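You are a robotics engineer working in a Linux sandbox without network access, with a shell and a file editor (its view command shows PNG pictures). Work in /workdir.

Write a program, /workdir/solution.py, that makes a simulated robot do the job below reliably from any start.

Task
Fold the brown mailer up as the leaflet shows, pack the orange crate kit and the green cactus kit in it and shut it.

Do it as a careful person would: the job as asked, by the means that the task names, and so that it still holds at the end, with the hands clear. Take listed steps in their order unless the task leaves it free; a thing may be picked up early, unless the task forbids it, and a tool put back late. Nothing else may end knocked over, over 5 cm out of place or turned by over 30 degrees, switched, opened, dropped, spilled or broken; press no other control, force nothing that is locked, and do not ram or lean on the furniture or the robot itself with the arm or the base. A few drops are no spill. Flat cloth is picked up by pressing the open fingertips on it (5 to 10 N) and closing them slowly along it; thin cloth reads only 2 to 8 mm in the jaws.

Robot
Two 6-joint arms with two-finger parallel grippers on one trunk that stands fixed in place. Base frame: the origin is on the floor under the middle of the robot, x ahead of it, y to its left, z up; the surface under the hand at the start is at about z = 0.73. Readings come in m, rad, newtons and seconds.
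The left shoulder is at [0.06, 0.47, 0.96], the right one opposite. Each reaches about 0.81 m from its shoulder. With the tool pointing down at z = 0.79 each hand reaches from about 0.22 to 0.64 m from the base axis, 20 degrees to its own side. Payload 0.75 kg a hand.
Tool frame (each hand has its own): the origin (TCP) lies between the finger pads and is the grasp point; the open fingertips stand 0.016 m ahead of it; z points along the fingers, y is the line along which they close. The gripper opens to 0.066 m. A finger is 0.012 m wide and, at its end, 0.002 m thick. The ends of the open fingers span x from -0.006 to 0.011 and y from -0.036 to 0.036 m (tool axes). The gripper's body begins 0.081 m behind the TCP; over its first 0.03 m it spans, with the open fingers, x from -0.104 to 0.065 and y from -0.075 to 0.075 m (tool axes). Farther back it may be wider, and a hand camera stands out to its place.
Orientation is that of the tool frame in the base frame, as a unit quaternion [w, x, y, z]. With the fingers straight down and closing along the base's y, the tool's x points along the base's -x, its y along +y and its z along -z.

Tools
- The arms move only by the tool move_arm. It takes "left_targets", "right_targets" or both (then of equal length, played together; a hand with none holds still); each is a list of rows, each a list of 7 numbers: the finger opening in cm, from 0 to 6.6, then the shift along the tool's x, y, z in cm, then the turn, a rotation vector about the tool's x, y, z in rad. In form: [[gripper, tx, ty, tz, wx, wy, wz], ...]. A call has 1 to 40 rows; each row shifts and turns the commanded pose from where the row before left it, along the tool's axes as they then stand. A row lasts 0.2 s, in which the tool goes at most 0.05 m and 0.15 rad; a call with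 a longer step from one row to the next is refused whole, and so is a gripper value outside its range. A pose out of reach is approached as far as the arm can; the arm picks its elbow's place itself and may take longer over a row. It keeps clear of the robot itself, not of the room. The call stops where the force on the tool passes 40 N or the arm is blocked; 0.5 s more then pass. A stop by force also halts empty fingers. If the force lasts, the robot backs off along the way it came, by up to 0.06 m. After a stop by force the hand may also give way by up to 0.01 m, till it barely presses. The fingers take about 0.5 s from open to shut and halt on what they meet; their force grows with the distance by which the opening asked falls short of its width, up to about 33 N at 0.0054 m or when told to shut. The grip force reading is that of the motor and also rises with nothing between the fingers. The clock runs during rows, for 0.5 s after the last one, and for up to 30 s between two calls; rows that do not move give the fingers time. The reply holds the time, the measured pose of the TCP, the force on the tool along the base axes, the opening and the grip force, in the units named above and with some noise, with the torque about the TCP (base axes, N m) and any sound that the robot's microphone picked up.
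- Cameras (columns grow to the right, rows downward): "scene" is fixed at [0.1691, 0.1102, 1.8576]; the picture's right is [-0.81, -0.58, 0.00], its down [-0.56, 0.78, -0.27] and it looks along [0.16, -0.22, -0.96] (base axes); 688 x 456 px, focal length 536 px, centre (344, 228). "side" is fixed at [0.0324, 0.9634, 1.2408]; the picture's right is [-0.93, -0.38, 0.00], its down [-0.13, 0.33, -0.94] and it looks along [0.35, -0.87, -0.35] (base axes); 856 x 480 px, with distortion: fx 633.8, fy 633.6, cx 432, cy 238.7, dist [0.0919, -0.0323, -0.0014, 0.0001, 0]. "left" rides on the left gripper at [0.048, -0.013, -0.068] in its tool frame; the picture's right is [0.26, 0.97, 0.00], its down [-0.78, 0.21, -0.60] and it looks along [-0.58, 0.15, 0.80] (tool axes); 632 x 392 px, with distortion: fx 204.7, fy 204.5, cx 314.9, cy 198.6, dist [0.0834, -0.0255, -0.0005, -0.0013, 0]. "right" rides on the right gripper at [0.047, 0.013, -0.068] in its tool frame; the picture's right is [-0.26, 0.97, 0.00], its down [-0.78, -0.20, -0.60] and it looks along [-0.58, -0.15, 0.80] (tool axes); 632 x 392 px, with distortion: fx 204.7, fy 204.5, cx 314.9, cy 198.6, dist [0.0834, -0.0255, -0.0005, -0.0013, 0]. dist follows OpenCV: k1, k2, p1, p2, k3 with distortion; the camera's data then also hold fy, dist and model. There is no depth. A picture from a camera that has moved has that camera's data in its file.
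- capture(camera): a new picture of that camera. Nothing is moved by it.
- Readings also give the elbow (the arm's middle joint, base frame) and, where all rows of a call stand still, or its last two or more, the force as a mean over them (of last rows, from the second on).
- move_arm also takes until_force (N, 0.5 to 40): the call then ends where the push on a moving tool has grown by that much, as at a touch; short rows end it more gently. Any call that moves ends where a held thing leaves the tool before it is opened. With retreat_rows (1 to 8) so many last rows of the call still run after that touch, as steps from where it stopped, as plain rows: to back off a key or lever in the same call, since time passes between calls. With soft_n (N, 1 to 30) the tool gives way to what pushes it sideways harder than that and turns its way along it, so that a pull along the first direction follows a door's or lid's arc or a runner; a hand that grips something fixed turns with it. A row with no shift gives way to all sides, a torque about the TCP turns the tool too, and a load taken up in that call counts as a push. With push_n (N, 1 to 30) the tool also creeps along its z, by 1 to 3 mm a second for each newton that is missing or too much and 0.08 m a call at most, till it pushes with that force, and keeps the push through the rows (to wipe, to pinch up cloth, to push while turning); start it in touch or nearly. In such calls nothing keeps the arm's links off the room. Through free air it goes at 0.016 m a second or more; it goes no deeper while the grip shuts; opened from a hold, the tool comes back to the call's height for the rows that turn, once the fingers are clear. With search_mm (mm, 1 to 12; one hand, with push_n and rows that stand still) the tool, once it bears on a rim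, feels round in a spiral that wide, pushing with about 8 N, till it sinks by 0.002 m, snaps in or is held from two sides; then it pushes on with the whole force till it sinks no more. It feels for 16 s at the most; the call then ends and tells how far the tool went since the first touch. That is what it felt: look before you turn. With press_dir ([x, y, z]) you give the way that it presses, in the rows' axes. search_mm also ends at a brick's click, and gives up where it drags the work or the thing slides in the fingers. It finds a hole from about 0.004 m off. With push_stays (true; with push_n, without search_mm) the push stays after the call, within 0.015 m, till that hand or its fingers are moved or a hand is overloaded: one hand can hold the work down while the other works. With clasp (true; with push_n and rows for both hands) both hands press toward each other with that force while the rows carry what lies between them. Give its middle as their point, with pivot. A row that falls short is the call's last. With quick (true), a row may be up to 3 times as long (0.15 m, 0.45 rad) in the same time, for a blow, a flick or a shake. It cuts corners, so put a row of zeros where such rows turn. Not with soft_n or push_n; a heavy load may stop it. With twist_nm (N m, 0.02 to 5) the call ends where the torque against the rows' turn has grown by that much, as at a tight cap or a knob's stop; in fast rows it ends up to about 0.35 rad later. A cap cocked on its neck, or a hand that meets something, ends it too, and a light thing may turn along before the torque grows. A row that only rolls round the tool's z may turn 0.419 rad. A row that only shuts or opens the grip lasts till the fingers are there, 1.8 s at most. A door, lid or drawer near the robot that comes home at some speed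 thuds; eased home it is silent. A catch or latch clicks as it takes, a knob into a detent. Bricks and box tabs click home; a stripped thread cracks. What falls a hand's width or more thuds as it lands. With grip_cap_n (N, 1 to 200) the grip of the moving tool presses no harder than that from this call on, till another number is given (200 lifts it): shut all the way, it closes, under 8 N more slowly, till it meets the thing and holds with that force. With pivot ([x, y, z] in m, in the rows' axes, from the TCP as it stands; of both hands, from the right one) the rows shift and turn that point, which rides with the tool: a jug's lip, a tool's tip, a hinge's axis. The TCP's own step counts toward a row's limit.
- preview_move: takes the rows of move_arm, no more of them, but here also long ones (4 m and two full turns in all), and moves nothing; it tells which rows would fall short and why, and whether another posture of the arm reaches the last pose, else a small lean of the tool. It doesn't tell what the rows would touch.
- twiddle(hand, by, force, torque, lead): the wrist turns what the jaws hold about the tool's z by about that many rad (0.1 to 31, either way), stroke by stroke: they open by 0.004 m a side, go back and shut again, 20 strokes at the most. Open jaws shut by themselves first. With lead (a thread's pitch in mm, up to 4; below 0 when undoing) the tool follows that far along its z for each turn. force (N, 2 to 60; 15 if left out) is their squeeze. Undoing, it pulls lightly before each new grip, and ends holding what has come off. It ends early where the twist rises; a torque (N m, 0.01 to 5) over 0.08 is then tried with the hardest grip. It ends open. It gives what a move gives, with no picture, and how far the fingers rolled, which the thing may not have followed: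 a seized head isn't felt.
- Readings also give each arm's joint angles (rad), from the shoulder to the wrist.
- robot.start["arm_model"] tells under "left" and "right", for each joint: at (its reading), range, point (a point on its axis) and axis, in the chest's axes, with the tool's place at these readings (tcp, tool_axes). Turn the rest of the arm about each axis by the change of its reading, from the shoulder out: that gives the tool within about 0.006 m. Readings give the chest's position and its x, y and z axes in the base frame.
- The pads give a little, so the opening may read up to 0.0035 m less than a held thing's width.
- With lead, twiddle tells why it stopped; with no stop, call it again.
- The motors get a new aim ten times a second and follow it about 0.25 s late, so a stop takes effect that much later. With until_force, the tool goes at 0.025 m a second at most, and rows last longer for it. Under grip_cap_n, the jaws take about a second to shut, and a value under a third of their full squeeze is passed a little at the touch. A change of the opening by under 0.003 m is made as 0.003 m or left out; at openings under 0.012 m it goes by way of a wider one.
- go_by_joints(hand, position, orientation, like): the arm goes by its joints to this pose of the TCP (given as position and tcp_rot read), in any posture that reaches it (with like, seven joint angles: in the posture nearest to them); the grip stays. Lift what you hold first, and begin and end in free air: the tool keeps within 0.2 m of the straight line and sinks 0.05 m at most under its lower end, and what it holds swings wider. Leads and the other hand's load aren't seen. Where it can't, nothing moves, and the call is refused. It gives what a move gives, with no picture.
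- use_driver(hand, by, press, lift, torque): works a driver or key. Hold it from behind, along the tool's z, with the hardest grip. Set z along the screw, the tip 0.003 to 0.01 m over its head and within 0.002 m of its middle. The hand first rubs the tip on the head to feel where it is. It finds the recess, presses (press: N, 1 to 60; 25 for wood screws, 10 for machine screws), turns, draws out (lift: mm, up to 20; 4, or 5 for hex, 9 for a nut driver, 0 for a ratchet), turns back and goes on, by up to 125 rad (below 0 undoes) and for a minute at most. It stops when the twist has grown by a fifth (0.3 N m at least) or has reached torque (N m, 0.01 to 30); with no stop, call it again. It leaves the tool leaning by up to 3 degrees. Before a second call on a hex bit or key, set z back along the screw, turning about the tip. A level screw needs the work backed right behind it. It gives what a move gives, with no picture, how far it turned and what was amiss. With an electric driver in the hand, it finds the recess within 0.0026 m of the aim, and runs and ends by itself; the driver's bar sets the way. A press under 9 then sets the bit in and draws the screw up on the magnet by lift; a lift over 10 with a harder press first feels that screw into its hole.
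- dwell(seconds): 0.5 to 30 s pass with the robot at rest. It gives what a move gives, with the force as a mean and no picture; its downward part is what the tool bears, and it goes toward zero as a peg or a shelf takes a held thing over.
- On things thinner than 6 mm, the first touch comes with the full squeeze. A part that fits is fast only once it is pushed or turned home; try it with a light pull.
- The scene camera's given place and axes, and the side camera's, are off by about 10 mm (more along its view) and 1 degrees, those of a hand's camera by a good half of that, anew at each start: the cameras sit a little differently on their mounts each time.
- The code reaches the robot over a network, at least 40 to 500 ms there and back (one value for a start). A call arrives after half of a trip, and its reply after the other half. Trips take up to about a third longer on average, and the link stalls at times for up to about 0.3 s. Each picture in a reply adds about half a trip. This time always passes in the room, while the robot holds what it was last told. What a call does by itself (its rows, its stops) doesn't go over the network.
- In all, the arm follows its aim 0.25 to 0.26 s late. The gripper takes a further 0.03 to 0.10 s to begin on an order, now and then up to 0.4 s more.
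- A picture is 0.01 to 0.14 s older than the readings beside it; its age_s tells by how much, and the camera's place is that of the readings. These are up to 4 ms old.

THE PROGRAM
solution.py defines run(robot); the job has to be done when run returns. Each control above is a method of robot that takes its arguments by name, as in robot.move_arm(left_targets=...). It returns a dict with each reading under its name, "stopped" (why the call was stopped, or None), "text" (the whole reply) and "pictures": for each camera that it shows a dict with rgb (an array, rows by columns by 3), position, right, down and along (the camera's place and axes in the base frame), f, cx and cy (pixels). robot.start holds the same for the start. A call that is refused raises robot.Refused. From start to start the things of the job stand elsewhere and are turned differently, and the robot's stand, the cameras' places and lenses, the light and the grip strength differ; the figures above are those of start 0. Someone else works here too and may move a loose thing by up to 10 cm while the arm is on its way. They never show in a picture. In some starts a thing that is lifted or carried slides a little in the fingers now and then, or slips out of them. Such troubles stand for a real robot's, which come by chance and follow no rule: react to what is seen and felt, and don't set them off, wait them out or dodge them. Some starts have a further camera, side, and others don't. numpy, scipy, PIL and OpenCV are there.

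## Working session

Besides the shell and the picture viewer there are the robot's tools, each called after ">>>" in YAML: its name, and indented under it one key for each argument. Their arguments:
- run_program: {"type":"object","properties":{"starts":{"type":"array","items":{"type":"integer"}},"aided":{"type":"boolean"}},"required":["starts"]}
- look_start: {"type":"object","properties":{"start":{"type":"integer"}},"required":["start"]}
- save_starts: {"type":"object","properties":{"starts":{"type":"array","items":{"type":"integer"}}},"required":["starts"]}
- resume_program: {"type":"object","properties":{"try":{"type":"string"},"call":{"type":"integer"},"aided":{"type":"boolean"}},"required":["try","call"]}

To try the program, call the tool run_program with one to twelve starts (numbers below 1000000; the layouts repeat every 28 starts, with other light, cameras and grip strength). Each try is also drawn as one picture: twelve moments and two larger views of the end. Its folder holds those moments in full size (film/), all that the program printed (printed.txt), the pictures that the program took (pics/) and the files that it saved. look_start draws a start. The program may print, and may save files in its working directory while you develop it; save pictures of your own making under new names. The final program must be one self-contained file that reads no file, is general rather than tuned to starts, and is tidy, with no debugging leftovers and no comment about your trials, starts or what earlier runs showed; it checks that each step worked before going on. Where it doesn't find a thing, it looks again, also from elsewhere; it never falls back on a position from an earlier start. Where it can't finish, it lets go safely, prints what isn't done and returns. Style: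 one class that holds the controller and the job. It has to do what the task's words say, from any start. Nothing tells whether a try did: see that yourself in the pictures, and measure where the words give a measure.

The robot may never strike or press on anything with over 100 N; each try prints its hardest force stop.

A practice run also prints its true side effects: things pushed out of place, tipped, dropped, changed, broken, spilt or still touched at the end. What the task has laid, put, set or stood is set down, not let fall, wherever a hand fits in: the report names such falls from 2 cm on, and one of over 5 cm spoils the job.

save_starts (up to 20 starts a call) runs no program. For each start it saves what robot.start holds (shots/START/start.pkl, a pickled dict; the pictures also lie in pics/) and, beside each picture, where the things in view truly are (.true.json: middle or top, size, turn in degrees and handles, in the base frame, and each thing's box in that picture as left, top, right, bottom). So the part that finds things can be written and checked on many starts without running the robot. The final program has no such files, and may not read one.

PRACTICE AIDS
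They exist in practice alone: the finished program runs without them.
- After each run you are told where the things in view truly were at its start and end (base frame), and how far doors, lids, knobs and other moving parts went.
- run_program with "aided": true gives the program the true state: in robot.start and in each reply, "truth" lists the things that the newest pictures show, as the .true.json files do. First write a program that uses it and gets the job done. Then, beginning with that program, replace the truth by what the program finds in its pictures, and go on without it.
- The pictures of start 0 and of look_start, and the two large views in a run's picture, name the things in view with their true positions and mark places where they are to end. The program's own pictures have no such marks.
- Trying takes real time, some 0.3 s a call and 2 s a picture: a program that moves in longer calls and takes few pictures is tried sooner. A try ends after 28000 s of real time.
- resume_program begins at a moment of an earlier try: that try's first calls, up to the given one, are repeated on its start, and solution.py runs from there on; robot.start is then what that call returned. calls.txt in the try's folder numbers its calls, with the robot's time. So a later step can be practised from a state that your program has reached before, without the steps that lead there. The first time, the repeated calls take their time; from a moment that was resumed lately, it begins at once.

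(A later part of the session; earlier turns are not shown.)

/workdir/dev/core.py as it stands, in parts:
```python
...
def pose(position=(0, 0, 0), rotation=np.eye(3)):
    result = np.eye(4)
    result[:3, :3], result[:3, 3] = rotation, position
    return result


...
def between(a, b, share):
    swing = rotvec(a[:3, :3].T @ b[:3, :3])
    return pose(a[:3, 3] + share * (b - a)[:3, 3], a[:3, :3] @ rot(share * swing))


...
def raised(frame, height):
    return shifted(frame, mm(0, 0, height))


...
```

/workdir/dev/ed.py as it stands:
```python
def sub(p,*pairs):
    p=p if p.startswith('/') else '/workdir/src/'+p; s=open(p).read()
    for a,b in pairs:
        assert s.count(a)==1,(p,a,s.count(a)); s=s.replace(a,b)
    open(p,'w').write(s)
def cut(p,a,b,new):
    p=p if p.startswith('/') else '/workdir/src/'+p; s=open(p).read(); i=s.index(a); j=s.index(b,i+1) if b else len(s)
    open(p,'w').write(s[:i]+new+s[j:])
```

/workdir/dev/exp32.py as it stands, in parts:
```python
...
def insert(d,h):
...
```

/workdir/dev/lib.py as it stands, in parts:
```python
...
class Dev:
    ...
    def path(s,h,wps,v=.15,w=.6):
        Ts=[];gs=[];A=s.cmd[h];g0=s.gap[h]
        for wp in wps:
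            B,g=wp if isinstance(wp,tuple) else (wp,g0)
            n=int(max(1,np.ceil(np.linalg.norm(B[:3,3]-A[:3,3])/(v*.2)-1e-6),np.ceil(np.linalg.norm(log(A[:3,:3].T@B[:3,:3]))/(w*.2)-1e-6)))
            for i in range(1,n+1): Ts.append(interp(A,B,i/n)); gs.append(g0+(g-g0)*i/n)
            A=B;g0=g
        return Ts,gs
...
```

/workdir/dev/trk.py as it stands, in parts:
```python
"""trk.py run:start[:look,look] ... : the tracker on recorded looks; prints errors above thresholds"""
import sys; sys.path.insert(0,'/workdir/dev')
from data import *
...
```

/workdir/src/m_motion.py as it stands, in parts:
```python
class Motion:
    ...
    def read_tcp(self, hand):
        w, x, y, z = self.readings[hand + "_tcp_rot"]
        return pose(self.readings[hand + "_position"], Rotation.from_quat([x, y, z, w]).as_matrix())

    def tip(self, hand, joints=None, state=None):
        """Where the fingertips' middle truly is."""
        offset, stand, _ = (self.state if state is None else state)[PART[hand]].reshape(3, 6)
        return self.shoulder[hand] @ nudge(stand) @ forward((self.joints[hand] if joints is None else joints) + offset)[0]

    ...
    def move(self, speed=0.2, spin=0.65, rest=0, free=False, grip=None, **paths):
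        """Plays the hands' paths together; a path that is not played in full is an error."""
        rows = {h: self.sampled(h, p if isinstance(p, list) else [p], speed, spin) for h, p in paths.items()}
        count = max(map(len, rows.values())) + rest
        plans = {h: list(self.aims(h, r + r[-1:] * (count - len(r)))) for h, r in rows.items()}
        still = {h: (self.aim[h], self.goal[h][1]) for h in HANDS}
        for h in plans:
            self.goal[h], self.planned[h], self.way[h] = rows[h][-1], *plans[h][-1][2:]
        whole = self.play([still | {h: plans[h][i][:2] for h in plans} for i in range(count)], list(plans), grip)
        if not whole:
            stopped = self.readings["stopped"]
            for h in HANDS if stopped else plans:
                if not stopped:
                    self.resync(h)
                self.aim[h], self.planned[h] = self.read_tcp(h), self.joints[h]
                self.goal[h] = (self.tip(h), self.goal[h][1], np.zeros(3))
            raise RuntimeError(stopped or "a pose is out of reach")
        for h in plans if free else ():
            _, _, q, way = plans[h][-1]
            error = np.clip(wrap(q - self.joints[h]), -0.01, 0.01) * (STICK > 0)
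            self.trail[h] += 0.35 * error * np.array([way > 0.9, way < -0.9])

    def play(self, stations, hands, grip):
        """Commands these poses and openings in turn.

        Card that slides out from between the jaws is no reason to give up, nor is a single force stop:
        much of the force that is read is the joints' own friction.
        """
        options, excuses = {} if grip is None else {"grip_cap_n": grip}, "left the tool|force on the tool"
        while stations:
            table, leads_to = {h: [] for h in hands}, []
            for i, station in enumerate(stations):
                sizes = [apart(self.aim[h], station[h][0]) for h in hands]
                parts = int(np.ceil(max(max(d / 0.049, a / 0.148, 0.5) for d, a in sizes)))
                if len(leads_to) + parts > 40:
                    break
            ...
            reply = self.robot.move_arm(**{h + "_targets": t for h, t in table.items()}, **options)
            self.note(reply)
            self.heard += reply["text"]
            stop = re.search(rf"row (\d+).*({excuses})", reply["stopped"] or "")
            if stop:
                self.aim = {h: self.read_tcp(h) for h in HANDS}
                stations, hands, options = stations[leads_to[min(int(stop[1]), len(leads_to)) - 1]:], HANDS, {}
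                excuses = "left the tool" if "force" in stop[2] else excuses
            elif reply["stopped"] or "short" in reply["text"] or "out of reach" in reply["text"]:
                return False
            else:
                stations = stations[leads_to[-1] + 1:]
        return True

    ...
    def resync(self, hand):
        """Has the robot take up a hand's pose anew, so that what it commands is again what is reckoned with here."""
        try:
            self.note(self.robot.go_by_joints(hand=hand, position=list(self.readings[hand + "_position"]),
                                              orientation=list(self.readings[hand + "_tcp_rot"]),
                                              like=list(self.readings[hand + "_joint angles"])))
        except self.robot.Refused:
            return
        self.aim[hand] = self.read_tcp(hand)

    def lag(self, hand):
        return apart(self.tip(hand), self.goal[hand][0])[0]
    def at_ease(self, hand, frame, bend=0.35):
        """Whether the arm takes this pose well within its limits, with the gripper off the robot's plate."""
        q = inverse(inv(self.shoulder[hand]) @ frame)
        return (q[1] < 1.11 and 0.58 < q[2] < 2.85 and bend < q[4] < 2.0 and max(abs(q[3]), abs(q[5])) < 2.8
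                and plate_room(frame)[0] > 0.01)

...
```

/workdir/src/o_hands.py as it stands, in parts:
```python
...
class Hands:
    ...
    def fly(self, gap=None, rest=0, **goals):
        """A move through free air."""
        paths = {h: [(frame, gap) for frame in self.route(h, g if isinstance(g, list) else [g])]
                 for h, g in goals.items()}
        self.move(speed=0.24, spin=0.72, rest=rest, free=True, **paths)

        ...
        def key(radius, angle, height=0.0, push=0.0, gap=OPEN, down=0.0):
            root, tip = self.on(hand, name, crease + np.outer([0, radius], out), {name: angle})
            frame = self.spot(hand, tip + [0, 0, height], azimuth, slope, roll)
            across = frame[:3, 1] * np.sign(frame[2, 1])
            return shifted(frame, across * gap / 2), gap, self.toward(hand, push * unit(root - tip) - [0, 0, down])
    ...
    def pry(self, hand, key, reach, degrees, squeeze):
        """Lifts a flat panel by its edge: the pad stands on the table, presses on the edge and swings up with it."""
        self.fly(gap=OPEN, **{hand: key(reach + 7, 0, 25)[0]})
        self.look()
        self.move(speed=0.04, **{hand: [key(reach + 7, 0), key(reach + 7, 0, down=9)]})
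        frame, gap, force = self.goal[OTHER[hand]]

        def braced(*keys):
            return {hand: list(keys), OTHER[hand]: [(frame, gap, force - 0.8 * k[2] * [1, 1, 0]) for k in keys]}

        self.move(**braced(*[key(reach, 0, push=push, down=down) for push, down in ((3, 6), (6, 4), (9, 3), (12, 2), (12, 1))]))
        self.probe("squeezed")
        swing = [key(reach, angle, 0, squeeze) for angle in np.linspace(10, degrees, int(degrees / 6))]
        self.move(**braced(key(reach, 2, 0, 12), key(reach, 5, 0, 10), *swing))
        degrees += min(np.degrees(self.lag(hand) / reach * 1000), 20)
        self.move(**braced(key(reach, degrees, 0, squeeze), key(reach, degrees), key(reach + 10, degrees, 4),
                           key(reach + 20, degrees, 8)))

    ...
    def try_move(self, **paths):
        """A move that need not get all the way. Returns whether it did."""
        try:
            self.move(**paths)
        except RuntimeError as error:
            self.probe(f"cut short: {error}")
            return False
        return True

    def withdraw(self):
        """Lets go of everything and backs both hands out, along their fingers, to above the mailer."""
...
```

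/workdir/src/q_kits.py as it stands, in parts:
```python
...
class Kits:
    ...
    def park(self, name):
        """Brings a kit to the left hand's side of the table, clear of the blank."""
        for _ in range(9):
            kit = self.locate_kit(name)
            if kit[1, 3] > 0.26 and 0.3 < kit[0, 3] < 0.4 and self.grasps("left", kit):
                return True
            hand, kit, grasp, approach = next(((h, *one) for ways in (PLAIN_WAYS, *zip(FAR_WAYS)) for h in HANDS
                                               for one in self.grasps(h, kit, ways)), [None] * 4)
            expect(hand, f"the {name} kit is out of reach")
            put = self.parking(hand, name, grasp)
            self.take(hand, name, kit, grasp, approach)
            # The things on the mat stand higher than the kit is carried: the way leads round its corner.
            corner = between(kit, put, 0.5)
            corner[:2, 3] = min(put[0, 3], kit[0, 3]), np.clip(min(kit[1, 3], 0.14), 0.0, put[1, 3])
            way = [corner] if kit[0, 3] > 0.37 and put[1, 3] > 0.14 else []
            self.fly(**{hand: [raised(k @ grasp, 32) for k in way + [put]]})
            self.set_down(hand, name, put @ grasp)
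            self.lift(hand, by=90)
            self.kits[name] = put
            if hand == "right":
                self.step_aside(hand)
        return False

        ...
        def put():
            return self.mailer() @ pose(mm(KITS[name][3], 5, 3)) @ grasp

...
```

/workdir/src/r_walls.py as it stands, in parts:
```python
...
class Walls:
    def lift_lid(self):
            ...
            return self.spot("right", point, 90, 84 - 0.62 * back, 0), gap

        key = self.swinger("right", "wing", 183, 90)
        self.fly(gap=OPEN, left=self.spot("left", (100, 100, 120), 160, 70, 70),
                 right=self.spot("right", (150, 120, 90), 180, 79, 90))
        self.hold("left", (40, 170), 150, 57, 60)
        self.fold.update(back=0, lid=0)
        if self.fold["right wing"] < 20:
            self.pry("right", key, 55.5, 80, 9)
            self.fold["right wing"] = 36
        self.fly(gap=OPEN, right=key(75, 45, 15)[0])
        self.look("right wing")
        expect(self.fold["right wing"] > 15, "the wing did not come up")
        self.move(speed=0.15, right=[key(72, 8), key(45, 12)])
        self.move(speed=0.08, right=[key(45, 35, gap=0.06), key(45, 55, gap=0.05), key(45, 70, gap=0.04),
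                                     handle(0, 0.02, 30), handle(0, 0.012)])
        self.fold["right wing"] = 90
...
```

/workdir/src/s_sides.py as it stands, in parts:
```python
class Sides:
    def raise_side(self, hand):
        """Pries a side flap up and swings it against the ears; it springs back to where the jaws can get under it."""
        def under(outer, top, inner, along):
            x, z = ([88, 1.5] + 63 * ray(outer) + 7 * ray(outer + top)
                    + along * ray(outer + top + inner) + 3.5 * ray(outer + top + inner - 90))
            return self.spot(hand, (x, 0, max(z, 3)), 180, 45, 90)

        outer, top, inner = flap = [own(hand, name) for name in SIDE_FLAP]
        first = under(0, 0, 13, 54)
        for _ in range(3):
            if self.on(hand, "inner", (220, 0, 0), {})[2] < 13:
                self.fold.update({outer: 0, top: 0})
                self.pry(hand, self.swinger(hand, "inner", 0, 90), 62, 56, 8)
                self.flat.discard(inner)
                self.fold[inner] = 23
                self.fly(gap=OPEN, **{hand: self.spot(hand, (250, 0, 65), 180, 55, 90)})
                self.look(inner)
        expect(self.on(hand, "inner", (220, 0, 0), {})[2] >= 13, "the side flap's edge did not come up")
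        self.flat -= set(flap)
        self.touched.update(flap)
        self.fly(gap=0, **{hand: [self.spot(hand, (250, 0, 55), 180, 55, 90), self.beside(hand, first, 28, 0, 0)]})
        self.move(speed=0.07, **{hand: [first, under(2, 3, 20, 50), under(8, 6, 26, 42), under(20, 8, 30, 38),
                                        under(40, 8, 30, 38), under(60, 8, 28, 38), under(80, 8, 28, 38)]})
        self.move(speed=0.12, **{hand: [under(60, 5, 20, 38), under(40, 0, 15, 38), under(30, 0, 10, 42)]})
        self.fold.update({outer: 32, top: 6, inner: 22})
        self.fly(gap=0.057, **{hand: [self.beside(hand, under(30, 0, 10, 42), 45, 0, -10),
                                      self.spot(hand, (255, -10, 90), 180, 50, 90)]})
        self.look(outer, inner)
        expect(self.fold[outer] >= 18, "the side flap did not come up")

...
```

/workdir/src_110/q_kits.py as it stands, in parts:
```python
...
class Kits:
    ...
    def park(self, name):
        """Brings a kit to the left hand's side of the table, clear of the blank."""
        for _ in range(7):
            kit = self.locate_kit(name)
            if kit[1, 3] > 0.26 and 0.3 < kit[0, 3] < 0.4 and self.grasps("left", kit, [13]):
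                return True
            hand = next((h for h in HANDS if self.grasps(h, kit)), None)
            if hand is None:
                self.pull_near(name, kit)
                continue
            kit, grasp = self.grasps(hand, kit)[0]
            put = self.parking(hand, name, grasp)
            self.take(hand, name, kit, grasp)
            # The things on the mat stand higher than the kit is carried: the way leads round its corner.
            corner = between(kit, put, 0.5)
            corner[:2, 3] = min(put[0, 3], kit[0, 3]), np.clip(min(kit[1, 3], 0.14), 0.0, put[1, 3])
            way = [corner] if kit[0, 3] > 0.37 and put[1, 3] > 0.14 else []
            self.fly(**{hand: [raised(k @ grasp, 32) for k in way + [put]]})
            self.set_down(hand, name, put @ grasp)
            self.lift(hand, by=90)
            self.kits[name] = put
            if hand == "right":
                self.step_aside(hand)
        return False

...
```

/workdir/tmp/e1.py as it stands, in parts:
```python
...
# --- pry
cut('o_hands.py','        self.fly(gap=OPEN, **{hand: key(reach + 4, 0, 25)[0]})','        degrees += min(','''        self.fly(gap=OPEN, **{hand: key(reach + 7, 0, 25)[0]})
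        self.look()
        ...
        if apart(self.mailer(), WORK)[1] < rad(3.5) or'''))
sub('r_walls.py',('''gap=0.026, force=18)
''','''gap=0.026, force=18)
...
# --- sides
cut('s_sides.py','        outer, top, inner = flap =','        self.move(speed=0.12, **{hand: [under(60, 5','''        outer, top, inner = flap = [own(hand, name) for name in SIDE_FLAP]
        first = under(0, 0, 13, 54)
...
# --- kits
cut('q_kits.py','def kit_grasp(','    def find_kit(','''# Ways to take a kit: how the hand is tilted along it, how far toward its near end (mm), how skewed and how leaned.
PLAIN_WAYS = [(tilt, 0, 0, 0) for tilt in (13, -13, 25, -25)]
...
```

```bash
cd /workdir && time dev/DR 0,1,2,3,5,7,9,12,14,15,16,24 2 2 "pulled|mishap" | grep -v "==" ; dev/DR 20 3 18 | grep -v "=="
```

```text
   pulled left green [512.  -7.] slope 65 end -5 askew 0
   pulled left orange [574. 127.] slope 65 end 13 askew 12
   pulled left green [575. 108.] slope 65 end 13 askew 9
   pulled left orange [583. 101.] slope 65 end 21 askew 19
11 <genexpr>:1456>park:1445 l 26 left SING q5=0.21..1.01 
   pulled left green [594.  57.] slope 59 end 22 askew 19
11 <genexpr>:1456>park:1445 l 23 left SING q5=0.10..1.12 
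   pulled left green [649. 199.] slope 65 end 13 askew 12
11 <genexpr>:1456>park:1445 l 26 left SING q5=0.15..1.00 
   pulled left orange [650. 110.] slope 53 end 15 askew 19
   pulled left orange [557.   4.] slope 65 end 21 askew 12
   pulled left orange [599.  53.] slope 59 end 22 askew 8
   pulled left orange [605. 122.] slope 65 end 21 askew 9
   pulled left orange [556. 156.] slope 65 end 13 askew 8
11 <genexpr>:1456>park:1445 l 50 left Q6LIM -1.81..3.02 
   pulled left orange [634. 146.] slope 65 end 21 askew 0
11 <genexpr>:1456>park:1445 l 21 left SING q5=0.23..1.01 
16 lift_lid:1507>pry:1198 rl 5 HANDS 67 cmd 12 
17 lift_lid:1507>pry:1201 rl 15 HANDS 34 cmd 11 
47 fold_back:1572 rl 16 right Q2LIM 1.15 
50 fold_back:1577 r 7 right Q2LIM 1.22
51 fold_back:1578 r 19 right Q2LIM 1.18 r.rail/rw=-0 r.rail/rbe=4
75 fold_ears:1642>crease:1220 r 26 right REACH q3=0.47 right Q2LIM 1.16
157 fold_side:1899>roll_over:1818 r 5 HANDS 4 cmd 12
160 latch:1869>rock:1836 r 5 HANDS 3 cmd 12
165 latch:1869>rock:1836 r 5 HANDS 5 cmd 13
real	0m15.937s
user	0m16.069s
sys	0m0.063s
```

```bash
cd /workdir && grep -h "TEXT" runs/1*/log.txt runs/09*/log.txt | grep short | sed -E 's/^ +TEXT //' | awk '!s[$1]++' | cut -c1-420 | head -8
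```

```text
lever_front:1464 right hand out of reach, approached as far as the arm can: row 3 (row 3: the arm would meet the robot's body; short by 0.007 m and 0.0 rad)
lever_front:1460 right hand out of reach, approached as far as the arm can: row 14 (row 14: the arm would meet the robot's body; short by 0.007 m and 0.017 rad)
recover>withdraw:1153 right hand out of reach, approached as far as the arm can: row 1 (row 1: the arm would meet the robot's body; short by 0.006 m and 0.017 rad)
place_blank>press_blank:1238 left hand out of reach, approached as far as the arm can: row 6 (row 6: joint 2 at its end (1 is at the shoulder); short by 0.016 m and 0.035 rad)
fold_back:1549 right hand out of reach, approached as far as the arm can: row 4 (row 4: joint 2 at its end (1 is at the shoulder); short by 0.01 m and 0.0 rad)
fold_ears>fold_ear:1635 right hand out of reach, approached as far as the arm can: row 6 (row 6: the arm would meet the robot's body; short by 0.008 m and 0.0 rad)
withdraw>try_move:1169 right hand out of reach, approached as far as the arm can: row 1 (row 1: the arm would meet the robot's body; short by 0.006 m and 0.017 rad)
fold_side>hold_upright:1715 left hand out of reach, approached as far as the arm can: row 2 (row 2: joint 2 at its end (1 is at the shoulder); short by 0.012 m and 0.0 rad)
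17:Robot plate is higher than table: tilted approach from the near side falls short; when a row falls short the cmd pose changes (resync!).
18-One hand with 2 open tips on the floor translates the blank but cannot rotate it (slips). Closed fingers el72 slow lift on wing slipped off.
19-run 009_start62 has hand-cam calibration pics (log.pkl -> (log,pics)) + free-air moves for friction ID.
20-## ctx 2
--
```

```bash
cd /workdir && cat > tmp/e2.py <<'EOF'
import sys; sys.path.insert(0,'/workdir/dev')
from ed import *
cut('m_motion.py','        if not whole:','        for h in plans if free','''        if not whole:
            for h in HANDS if self.readings["stopped"] else plans:
                self.aim[h], self.planned[h] = self.read_tcp(h), self.joints[h]
                self.goal[h] = (self.tip(h), self.goal[h][1], np.zeros(3))
            raise RuntimeError(self.readings["stopped"] or "a pose is out of reach")
''')
cut('m_motion.py','            elif reply["stopped"] or "short"','        return True','''                continue
            short = [h for h in hands if f"{h} hand out of reach" in reply["text"]]
            misses = [float(miss) for miss in re.findall(r"short by (\\d+\\.\\d+) m", reply["text"])]
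            if reply["stopped"] or not all([self.resync(h) for h in short]) or sum(misses) > 0.02:
                return False
            stations = stations[leads_to[-1] + 1:]
''')
sub('m_motion.py',('''        much of the force that is read is the joints' own friction.
''','''        much of the force that is read is the joints' own friction. Nor is a row that falls a little short.
'''),('''            return
        self.aim[hand] = self.read_tcp(hand)
''','''            return False
        self.aim[hand] = self.read_tcp(hand)
        return True
'''))
sub('o_hands.py',('''push=push, down=down) for push, down in ((3, 6), (6, 4), (9, 3), (12, 2), (12, 1))]))''','''push=share * squeeze, down=down)
                             for share, down in ((0.25, 6), (0.5, 4), (0.75, 3), (1, 2), (1, 1))]))'''),
 ('key(reach, angle, 0, squeeze) for angle in np.linspace(10','key(reach, angle, 0, 8) for angle in np.linspace(10'),
 ('key(reach, 2, 0, 12), key(reach, 5, 0, 10), *swing','key(reach, 2, 0, squeeze), key(reach, 5, 0, 9), *swing'),
 ('key(reach, degrees, 0, squeeze), key(reach, degrees)','key(reach, degrees, 0, 8), key(reach, degrees)'))
sub('s_sides.py',('62, 56, 8)','62, 56, 12)'))
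sub('r_walls.py',('55.5, 80, 9)','55.5, 80, 10)'))
cut('q_kits.py','            corner = between(kit, put, 0.5)','            self.fly(**{hand: [raised(k @ grasp, 32)','''            corner = min(put[0, 3], kit[0, 3]), np.clip(min(kit[1, 3], 0.14), 0.0, put[1, 3]), TABLE
            turned = [pose(corner, between(kit, put, share)[:3, :3]) for share in (0.5, 0.75, 0.25, 1)]
            way = [max(turned, key=lambda k: self.at_ease(hand, k @ grasp))] if kit[0, 3] > 0.37 and put[1, 3] > 0.14 else []
''')
EOF
python3 tmp/e2.py; dev/DR $(seq -s, 0 27) 0 4 "mishap" | grep -v "==" ; dev/DR 20 3 5 | grep -v "=="; grep -h "TEXT" runs/111*/log.txt | grep short | sed -E 's/^ +TEXT //' | awk '{print length($0), $0}' | sort -n | tail -2 | cut -c1-400
```

```text
172 fold_side>hold_upright:1715 left hand out of reach, approached as far as the arm can: row 2 (row 2: joint 2 at its end (1 is at the shoulder); short by 0.012 m and 0.0 rad)
172 fold_side>hold_upright:1715 left hand out of reach, approached as far as the arm can: row 2 (row 2: joint 2 at its end (1 is at the shoulder); short by 0.012 m and 0.0 rad)
```

>>> run_program:
  starts: [205,201,199,203,212,210,220,197,206,207,221,214]
  aided: true

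```text
start 205: the program ran to its end; ended at 1047 s after 718 calls; force stops 0; side effects: none; picture: runs/112_start205/film.png
truly, at the start (base frame, m): brown mailer middle [0.367, -0.152, 0.731], turned -125.0 degrees; orange crate kit middle [0.65, 0.11, 0.738], turned 100.0 degrees; brown mailer inside top [0.371, -0.154, 0.733], turned -125.0 degrees; green cactus kit middle [0.534, 0.093, 0.739], turned -5.0 degrees; plant shelf board middle [0.475, 0.624, 0.734], turned -89.0 degrees; plant shelf board middle [0.536, 0.624, 0.734], turned -91.0 degrees; plant shelf board middle [0.597, 0.624, 0.734], turned -89.0 degrees; brown mailer back wall middle [0.439, -0.203, 0.731], turned to -0.0 degrees (shut 90.0, open 0.0); brown mailer right outer wall middle [0.298, -0.25, 0.731], turned to -0.0 degrees (shut 90.0, open 0.0); brown mailer right back ear middle [0.374, -0.292, 0.731], turned to 0.0 degrees (shut 90.0, open 0.0); brown mailer right wall top middle [0.278, -0.278, 0.731], turned to 0.0 degrees (shut 90.0, open 0.0); brown mailer front wall middle [0.296, -0.101, 0.731], turned to 0.0 degrees (shut 90.0, open 0.0); brown mailer right front ear middle [0.233, -0.192, 0.731], turned to -0.0 degrees (shut 90.0, open 0.0); brown mailer right inner wall middle [0.258, -0.306, 0.731], turned to 0.0 degrees (shut 90.0, open 0.0); brown mailer right lid wing middle [0.452, -0.335, 0.731], turned to 0.0 degrees (shut 90.0, open 0.0); stepped side panel middle [0.698, 0.595, 0.802], turned -90.0 degrees
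truly, at the end (base frame, m): brown mailer middle [0.372, -0.011, 0.731], turned -91.0 degrees; orange crate kit middle [0.379, -0.042, 0.741], turned 180.0 degrees; brown mailer inside top [0.376, -0.011, 0.733], turned -91.0 degrees; green cactus kit middle [0.378, 0.019, 0.742], turned -1.0 degrees; brown mailer right wall top middle [0.37, -0.096, 0.795], turned to 75.3 degrees (shut 90.0, open 0.0); brown mailer left wall top middle [0.373, 0.074, 0.795], turned to 81.7 degrees (shut 90.0, open 0.0); brown mailer right outer wall middle [0.37, -0.1, 0.763], turned to 89.7 degrees (shut 90.0, open 0.0); brown mailer left outer wall middle [0.373, 0.077, 0.763], turned to 89.6 degrees (shut 90.0, open 0.0); brown mailer right inner wall middle [0.37, -0.093, 0.765], turned to 103.9 degrees (shut 90.0, open 0.0); brown mailer right lid wing middle [0.371, -0.088, 0.769], turned to 91.5 degrees (shut 90.0, open 0.0); brown mailer left lid wing middle [0.374, 0.065, 0.769], turned to 91.2 degrees (shut 90.0, open 0.0); brown mailer left inner wall middle [0.373, 0.07, 0.764], turned to 97.5 degrees (shut 90.0, open 0.0); brown mailer right front ear middle [0.339, -0.096, 0.762], turned to 89.5 degrees (shut 90.0, open 0.0); brown mailer left front ear middle [0.341, 0.074, 0.762], turned to 89.5 degrees (shut 90.0, open 0.0); brown mailer right back ear middle [0.401, -0.097, 0.761], turned to 89.5 degrees (shut 90.0, open 0.0); brown mailer left back ear middle [0.404, 0.073, 0.761], turned to 89.5 degrees (shut 90.0, open 0.0)
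truly, parts that move: brown mailer back wall turns from 90 (shut) to 0 (open) degrees: -0 at the start, -0.1 to 135.2 on the way, 91.2 at the end; brown mailer right outer wall turns from 90 (shut) to 0 (open) degrees: -0 at the start, -0 to 90.4 on the way, 89.7 at the end; brown mailer right back ear turns from 90 (shut) to 0 (open) degrees: 0 at the start, -1.4 to 164.5 on the way, 89.5 at the end; brown mailer right wall top turns from 90 (shut) to 0 (open) degrees: 0 at the start, -0.6 to 85.5 on the way, 75.3 at the end; brown mailer front wall turns from 90 (shut) to 0 (open) degrees: 0 at the start, 0 to 160.6 on the way, 89.2 at the end; brown mailer right front ear turns from 90 (shut) to 0 (open) degrees: -0 at the start, -76.1 to 169.8 on the way, 89.5 at the end; brown mailer right inner wall turns from 90 (shut) to 0 (open) degrees: 0 at the start, -0.2 to 118.1 on the way, 103.9 at the end; brown mailer right lid wing turns from 90 (shut) to 0 (open) degrees: 0 at the start, -4.1 to 171.1 on the way, 91.5 at the end

start 201: the program ran to its end; ended at 1158 s after 706 calls; force stops 0; side effects: none; picture: runs/112_start201/film.png
truly, at the start (base frame, m): brown mailer middle [0.316, -0.049, 0.731], turned -127.0 degrees; orange crate kit middle [0.605, 0.172, 0.738], turned -48.0 degrees; brown mailer inside top [0.319, -0.052, 0.733], turned -127.0 degrees; green cactus kit middle [0.594, 0.057, 0.739], turned -159.0 degrees; plant shelf board middle [0.425, 0.674, 0.734], turned -89.0 degrees; plant shelf board middle [0.486, 0.674, 0.734], turned -91.0 degrees; plant shelf board middle [0.547, 0.674, 0.734], turned -90.0 degrees; brown mailer right outer wall middle [0.243, -0.145, 0.731], turned to -0.0 degrees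 (shut 90.0, open 0.0); brown mailer right wall top middle [0.222, -0.173, 0.731], turned to 0.0 degrees (shut 90.0, open 0.0); brown mailer right back ear middle [0.319, -0.189, 0.731], turned to 0.0 degrees (shut 90.0, open 0.0); brown mailer right front ear middle [0.18, -0.085, 0.731], turned to -0.0 degrees (shut 90.0, open 0.0); brown mailer right inner wall middle [0.202, -0.2, 0.731], turned to 0.0 degrees (shut 90.0, open 0.0); brown mailer back wall middle [0.386, -0.102, 0.731], turned to -0.0 degrees (shut 90.0, open 0.0); brown mailer front wall middle [0.246, 0.004, 0.731], turned to 0.0 degrees (shut 90.0, open 0.0); bare slate base middle [0.487, 0.5, 0.738], turned -90.0 degrees; brown mailer right lid wing middle [0.395, -0.235, 0.731], turned to 0.0 degrees (shut 90.0, open 0.0)
truly, at the end (base frame, m): brown mailer middle [0.373, -0.01, 0.731], turned -94.0 degrees; orange crate kit middle [0.375, -0.04, 0.741], turned -3.0 degrees; brown mailer inside top [0.377, -0.01, 0.733], turned -94.0 degrees; green cactus kit middle [0.381, 0.019, 0.742], turned -5.0 degrees; brown mailer right lid wing middle [0.368, -0.086, 0.816], turned to 91.7 degrees (shut 90.0, open 0.0); brown mailer right wall top middle [0.368, -0.095, 0.795], turned to 81.7 degrees (shut 90.0, open 0.0); brown mailer left lid wing middle [0.378, 0.063, 0.817], turned to 98.8 degrees (shut 90.0, open 0.0); brown mailer left wall top middle [0.379, 0.075, 0.795], turned to 80.9 degrees (shut 90.0, open 0.0); brown mailer right outer wall middle [0.368, -0.098, 0.763], turned to 89.6 degrees (shut 90.0, open 0.0); brown mailer right inner wall middle [0.368, -0.091, 0.765], turned to 97.6 degrees (shut 90.0, open 0.0); brown mailer right back ear middle [0.399, -0.097, 0.761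], turned to 89.5 degrees (shut 90.0, open 0.0); brown mailer right front ear middle [0.336, -0.093, 0.762], turned to 89.5 degrees (shut 90.0, open 0.0); brown mailer left outer wall middle [0.379, 0.078, 0.763], turned to 89.6 degrees (shut 90.0, open 0.0); brown mailer left inner wall middle [0.378, 0.071, 0.765], turned to 98.4 degrees (shut 90.0, open 0.0); brown mailer left front ear middle [0.347, 0.077, 0.762], turned to 89.5 degrees (shut 90.0, open 0.0); brown mailer left back ear middle [0.41, 0.073, 0.761], turned to 89.5 degrees (shut 90.0, open 0.0)
truly, parts that move: brown mailer right outer wall turns from 90 (shut) to 0 (open) degrees: -0 at the start, -0 to 90.4 on the way, 89.6 at the end; brown mailer right wall top turns from 90 (shut) to 0 (open) degrees: 0 at the start, -0.7 to 98.9 on the way, 81.7 at the end; brown mailer right back ear turns from 90 (shut) to 0 (open) degrees: 0 at the start, -1.8 to 162.6 on the way, 89.5 at the end; brown mailer right front ear turns from 90 (shut) to 0 (open) degrees: -0 at the start, -74.8 to 167.2 on the way, 89.5 at the end; brown mailer right inner wall turns from 90 (shut) to 0 (open) degrees: 0 at the start, -0.3 to 110 on the way, 97.6 at the end; brown mailer back wall turns from 90 (shut) to 0 (open) degrees: -0 at the start, -0 to 135.4 on the way, 91.2 at the end; brown mailer front wall turns from 90 (shut) to 0 (open) degrees: 0 at the start, 0 to 160.2 on the way, 89.7 at the end; brown mailer right lid wing turns from 90 (shut) to 0 (open) degrees: 0 at the start, -4.8 to 172 on the way, 91.7 at the end

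start 199: the program ran to its end; ended at 131 s after 117 calls; force stops 0; side effects: none; picture: runs/112_start199/film.png
truly, at the start (base frame, m): brown mailer middle [0.319, -0.123, 0.731], turned -95.0 degrees; orange crate kit middle [0.583, 0.101, 0.738], turned -137.0 degrees; brown mailer inside top [0.323, -0.123, 0.733], turned -95.0 degrees; green cactus kit middle [0.458, 0.105, 0.739], turned 73.0 degrees; pink-potted cactus middle [0.48, 0.265, 0.753], turned -81.0 degrees; brown mailer right lid wing middle [0.485, -0.238, 0.731], turned to 0.0 degrees (shut 90.0, open 0.0); brown mailer left inner wall middle [0.335, 0.065, 0.731], turned to 0.0 degrees (shut 90.0, open 0.0); blue-potted cactus middle [0.54, 0.265, 0.745], turned -63.0 degrees; red-potted cactus middle [0.48, 0.325, 0.745], turned -90.0 degrees; brown mailer right back ear middle [0.396, -0.24, 0.731], turned to 0.0 degrees (shut 90.0, open 0.0); brown mailer left wall top middle [0.332, 0.031, 0.731], turned to 0.0 degrees (shut 90.0, open 0.0); yellow-potted cactus middle [0.54, 0.325, 0.747], turned -72.0 degrees; white-potted cactus middle [0.6, 0.265, 0.749], turned -45.0 degrees; brown mailer right wall top middle [0.306, -0.277, 0.731], turned to 0.0 degrees (shut 90.0, open 0.0); brown mailer right inner wall middle [0.303, -0.312, 0.731], turned to 0.0 degrees (shut 90.0, open 0.0); brown mailer left outer wall middle [0.329, -0.004, 0.731], turned to -0.0 degrees (shut 90.0, open 0.0)
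truly, at the end (base frame, m): brown mailer middle [0.319, -0.123, 0.731], turned -95.0 degrees; orange crate kit middle [0.583, 0.101, 0.738], turned -137.0 degrees; brown mailer inside top [0.323, -0.123, 0.733], turned -95.0 degrees; green cactus kit middle [0.458, 0.105, 0.739], turned 73.0 degrees; brown mailer right inner wall middle [0.303, -0.312, 0.731], turned to 0.0 degrees (shut 90.0, open 0.0); brown mailer left inner wall middle [0.335, 0.065, 0.731], turned to 0.0 degrees (shut 90.0, open 0.0); brown mailer right wall top middle [0.306, -0.277, 0.731], turned to 0.0 degrees (shut 90.0, open 0.0); brown mailer left wall top middle [0.332, 0.031, 0.731], turned to 0.0 degrees (shut 90.0, open 0.0); brown mailer right outer wall middle [0.309, -0.243, 0.731], turned to -0.0 degrees (shut 90.0, open 0.0); brown mailer left outer wall middle [0.329, -0.004, 0.731], turned to -0.0 degrees (shut 90.0, open 0.0); brown mailer right front ear middle [0.224, -0.225, 0.731], turned to -0.0 degrees (shut 90.0, open 0.0); brown mailer left front ear middle [0.242, -0.006, 0.731], turned to -0.0 degrees (shut 90.0, open 0.0); brown mailer left back ear middle [0.415, -0.021, 0.731], turned to 0.0 degrees (shut 90.0, open 0.0); brown mailer right back ear middle [0.396, -0.24, 0.731], turned to 0.0 degrees (shut 90.0, open 0.0); brown mailer left lid wing middle [0.502, -0.038, 0.731], turned to 0.0 degrees (shut 90.0, open 0.0); brown mailer right lid wing middle [0.485, -0.238, 0.731], turned to 0.0 degrees (shut 90.0, open 0.0)
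truly, parts that move: brown mailer right lid wing turns from 90 (shut) to 0 (open) degrees: 0 at the start, 0 to 0 on the way, 0 at the end; brown mailer left inner wall turns from 90 (shut) to 0 (open) degrees: 0 at the start, 0 to 0 on the way, 0 at the end; brown mailer right back ear turns from 90 (shut) to 0 (open) degrees: 0 at the start, 0 to 0 on the way, 0 at the end; brown mailer left wall top turns from 90 (shut) to 0 (open) degrees: 0 at the start, 0 to 0 on the way, 0 at the end; brown mailer right wall top turns from 90 (shut) to 0 (open) degrees: 0 at the start, 0 to 0 on the way, 0 at the end; brown mailer right inner wall turns from 90 (shut) to 0 (open) degrees: 0 at the start, 0 to 0 on the way, 0 at the end; brown mailer left outer wall turns from 90 (shut) to 0 (open) degrees: -0 at the start, -0 to -0 on the way, -0 at the end; brown mailer right outer wall turns from 90 (shut) to 0 (open) degrees: -0 at the start, -0 to -0 on the way, -0 at the end

start 203: the program ran to its end; ended at 1404 s after 863 calls; force stops 3, the hardest at 40 N; side effects: none; picture: runs/112_start203/film.png
truly, at the start (base frame, m): brown mailer middle [0.302, -0.139, 0.731], turned -97.0 degrees; orange crate kit middle [0.367, 0.167, 0.738], turned -19.0 degrees; brown mailer inside top [0.306, -0.14, 0.733], turned -97.0 degrees; green cactus kit middle [0.649, 0.199, 0.739], turned -144.0 degrees; plant shelf board middle [0.425, 0.674, 0.734], turned -89.0 degrees; plant shelf board middle [0.486, 0.674, 0.734], turned -91.0 degrees; brown mailer back wall middle [0.389, -0.15, 0.731], turned to -0.0 degrees (shut 90.0, open 0.0); brown mailer left outer wall middle [0.317, -0.02, 0.731], turned to -0.0 degrees (shut 90.0, open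 0.0); brown mailer front wall middle [0.215, -0.128, 0.731], turned to 0.0 degrees (shut 90.0, open 0.0); brown mailer left back ear middle [0.401, -0.041, 0.731], turned to 0.0 degrees (shut 90.0, open 0.0); brown mailer right outer wall middle [0.287, -0.258, 0.731], turned to -0.0 degrees (shut 90.0, open 0.0); brown mailer right back ear middle [0.374, -0.259, 0.731], turned to 0.0 degrees (shut 90.0, open 0.0); plant shelf board middle [0.547, 0.674, 0.734], turned -90.0 degrees; brown mailer left wall top middle [0.321, 0.014, 0.731], turned to 0.0 degrees (shut 90.0, open 0.0); brown mailer left front ear middle [0.229, -0.019, 0.731], turned to -0.0 degrees (shut 90.0, open 0.0); brown mailer lid middle [0.475, -0.161, 0.731], turned to -0.0 degrees (shut 90.0, open 0.0)
truly, at the end (base frame, m): brown mailer middle [0.371, -0.023, 0.731], turned -91.0 degrees; orange crate kit middle [0.359, -0.046, 0.741], turned -1.0 degrees; brown mailer inside top [0.375, -0.023, 0.733], turned -91.0 degrees; green cactus kit middle [0.354, 0.419, 0.739], turned 51.0 degrees; brown mailer left lid wing middle [0.434, 0.077, 0.85], turned to 0.1 degrees (shut 90.0, open 0.0); brown mailer right lid wing middle [0.432, -0.124, 0.85], turned to -4.0 degrees (shut 90.0, open 0.0); brown mailer left wall top middle [0.372, 0.063, 0.795], turned to 80.3 degrees (shut 90.0, open 0.0); brown mailer right wall top middle [0.37, -0.108, 0.795], turned to 78.9 degrees (shut 90.0, open 0.0); brown mailer left outer wall middle [0.373, 0.066, 0.763], turned to 89.6 degrees (shut 90.0, open 0.0); brown mailer left inner wall middle [0.372, 0.059, 0.765], turned to 99.0 degrees (shut 90.0, open 0.0); brown mailer left front ear middle [0.341, 0.063, 0.762], turned to 89.5 degrees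 (shut 90.0, open 0.0); brown mailer right outer wall middle [0.369, -0.111, 0.763], turned to 89.7 degrees (shut 90.0, open 0.0); brown mailer left back ear middle [0.404, 0.062, 0.762], turned to 89.5 degrees (shut 90.0, open 0.0); brown mailer right inner wall middle [0.37, -0.104, 0.765], turned to 100.3 degrees (shut 90.0, open 0.0); brown mailer right front ear middle [0.338, -0.107, 0.762], turned to 89.5 degrees (shut 90.0, open 0.0); brown mailer right back ear middle [0.401, -0.108, 0.762], turned to 89.5 degrees (shut 90.0, open 0.0)
truly, parts that move: brown mailer back wall turns from 90 (shut) to 0 (open) degrees: -0 at the start, -0.1 to 133.3 on the way, 89.3 at the end; brown mailer left outer wall turns from 90 (shut) to 0 (open) degrees: -0 at the start, -0.1 to 90.4 on the way, 89.6 at the end; brown mailer front wall turns from 90 (shut) to 0 (open) degrees: 0 at the start, 0 to 160 on the way, 89.4 at the end; brown mailer left back ear turns from 90 (shut) to 0 (open) degrees: 0 at the start, 0 to 170.2 on the way, 89.5 at the end; brown mailer right outer wall turns from 90 (shut) to 0 (open) degrees: -0 at the start, -0 to 90.4 on the way, 89.7 at the end; brown mailer right back ear turns from 90 (shut) to 0 (open) degrees: 0 at the start, -0.2 to 164.3 on the way, 89.5 at the end; brown mailer left wall top turns from 90 (shut) to 0 (open) degrees: 0 at the start, -1 to 99.3 on the way, 80.3 at the end; brown mailer left front ear turns from 90 (shut) to 0 (open) degrees: -0 at the start, -74 to 172 on the way, 89.5 at the end

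start 212: the program ran to its end; ended at 1004 s after 536 calls; force stops 0; side effects: none; picture: runs/112_start212/film.png
truly, at the start (base frame, m): brown mailer middle [0.319, -0.103, 0.731], turned -125.0 degrees; orange crate kit middle [0.556, 0.156, 0.738], turned 56.0 degrees; brown mailer inside top [0.323, -0.105, 0.733], turned -125.0 degrees; green cactus kit middle [0.425, 0.191, 0.739], turned 96.0 degrees; brown mailer back wall middle [0.391, -0.154, 0.731], turned to -0.0 degrees (shut 90.0, open 0.0); brown mailer left inner wall middle [0.428, 0.052, 0.731], turned to 0.0 degrees (shut 90.0, open 0.0); brown mailer front wall middle [0.247, -0.053, 0.731], turned to 0.0 degrees (shut 90.0, open 0.0); brown mailer left outer wall middle [0.388, -0.005, 0.731], turned to -0.0 degrees (shut 90.0, open 0.0); pink-potted cactus middle [0.48, 0.315, 0.753], turned -81.0 degrees; brown mailer left wall top middle [0.408, 0.024, 0.731], turned to 0.0 degrees (shut 90.0, open 0.0); brown mailer left front ear middle [0.311, 0.037, 0.731], turned to -0.0 degrees (shut 90.0, open 0.0); brown mailer left back ear middle [0.453, -0.063, 0.731], turned to 0.0 degrees (shut 90.0, open 0.0); brown mailer right outer wall middle [0.25, -0.201, 0.731], turned to -0.0 degrees (shut 90.0, open 0.0); brown mailer right back ear middle [0.327, -0.243, 0.731], turned to 0.0 degrees (shut 90.0, open 0.0); brown mailer right front ear middle [0.185, -0.143, 0.731], turned to -0.0 degrees (shut 90.0, open 0.0); brown mailer lid middle [0.462, -0.203, 0.731], turned to -0.0 degrees (shut 90.0, open 0.0)
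truly, at the end (base frame, m): brown mailer middle [0.388, -0.028, 0.731], turned -100.0 degrees; orange crate kit middle [0.342, 0.404, 0.738], turned -135.0 degrees; brown mailer inside top [0.392, -0.029, 0.733], turned -100.0 degrees; green cactus kit middle [0.344, 0.291, 0.739], turned 44.0 degrees; brown mailer right lid wing middle [0.438, -0.139, 0.849], turned to -4.1 degrees (shut 90.0, open 0.0); brown mailer left lid wing middle [0.472, 0.059, 0.849], turned to 0.2 degrees (shut 90.0, open 0.0); brown mailer left inner wall middle [0.42, 0.149, 0.772], turned to -19.2 degrees (shut 90.0, open 0.0); brown mailer left wall top middle [0.414, 0.116, 0.764], turned to 1.2 degrees (shut 90.0, open 0.0); brown mailer right wall top middle [0.373, -0.112, 0.795], turned to 78.5 degrees (shut 90.0, open 0.0); brown mailer right outer wall middle [0.373, -0.115, 0.763], turned to 89.6 degrees (shut 90.0, open 0.0); brown mailer left outer wall middle [0.409, 0.086, 0.747], turned to 29.4 degrees (shut 90.0, open 0.0); brown mailer left front ear middle [0.371, 0.064, 0.763], turned to 84.1 degrees (shut 90.0, open 0.0); brown mailer right inner wall middle [0.374, -0.108, 0.765], turned to 100.7 degrees (shut 90.0, open 0.0); brown mailer right front ear middle [0.341, -0.106, 0.763], turned to 89.5 degrees (shut 90.0, open 0.0); brown mailer left back ear middle [0.436, 0.052, 0.763], turned to 84.6 degrees (shut 90.0, open 0.0); brown mailer right back ear middle [0.406, -0.117, 0.763], turned to 89.5 degrees (shut 90.0, open 0.0)
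truly, parts that move: brown mailer back wall turns from 90 (shut) to 0 (open) degrees: -0 at the start, -0.1 to 135.3 on the way, 87.8 at the end; brown mailer left inner wall turns from 90 (shut) to 0 (open) degrees: 0 at the start, -44.3 to 0.5 on the way, -19.2 at the end; brown mailer front wall turns from 90 (shut) to 0 (open) degrees: 0 at the start, 0 to 159.5 on the way, 87.6 at the end; brown mailer left outer wall turns from 90 (shut) to 0 (open) degrees: -0 at the start, -0 to 90.4 on the way, 29.4 at the end; brown mailer left wall top turns from 90 (shut) to 0 (open) degrees: 0 at the start, -14.2 to 6.9 on the way, 1.2 at the end; brown mailer left front ear turns from 90 (shut) to 0 (open) degrees: -0 at the start, -72.5 to 162.8 on the way, 84.1 at the end; brown mailer left back ear turns from 90 (shut) to 0 (open) degrees: 0 at the start, -1.7 to 163.8 on the way, 84.6 at the end; brown mailer right outer wall turns from 90 (shut) to 0 (open) degrees: -0 at the start, -0 to 90.4 on the way, 89.6 at the end

start 210: the program ran to its end; ended at 1068 s after 724 calls; force stops 0; side effects: cs red tipped; cs pink tipped; cs pink was pushed out of place; cs red was pushed out of place; picture: runs/112_start210/film.png
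truly, at the start (base frame, m): brown mailer middle [0.399, -0.195, 0.731], turned -116.0 degrees; orange crate kit middle [0.599, 0.053, 0.738], turned 100.0 degrees; brown mailer inside top [0.403, -0.197, 0.733], turned -116.0 degrees; green cactus kit middle [0.348, 0.043, 0.739], turned -19.0 degrees; brown mailer right outer wall middle [0.346, -0.303, 0.731], turned to -0.0 degrees (shut 90.0, open 0.0); brown mailer right back ear middle [0.428, -0.332, 0.731], turned to 0.0 degrees (shut 90.0, open 0.0); brown mailer right wall top middle [0.331, -0.334, 0.731], turned to 0.0 degrees (shut 90.0, open 0.0); brown mailer back wall middle [0.478, -0.234, 0.731], turned to -0.0 degrees (shut 90.0, open 0.0); brown mailer right inner wall middle [0.316, -0.365, 0.731], turned to 0.0 degrees (shut 90.0, open 0.0); brown mailer right front ear middle [0.273, -0.255, 0.731], turned to -0.0 degrees (shut 90.0, open 0.0); brown mailer right lid wing middle [0.512, -0.362, 0.731], turned to 0.0 degrees (shut 90.0, open 0.0); brown mailer front wall middle [0.32, -0.156, 0.731], turned to 0.0 degrees (shut 90.0, open 0.0); plant shelf board middle [0.425, 0.524, 0.734], turned -89.0 degrees; brown mailer lid middle [0.556, -0.272, 0.731], turned to -0.0 degrees (shut 90.0, open 0.0); plant shelf board middle [0.486, 0.524, 0.734], turned -91.0 degrees; brown mailer left back ear middle [0.525, -0.134, 0.731], turned to 0.0 degrees (shut 90.0, open 0.0)
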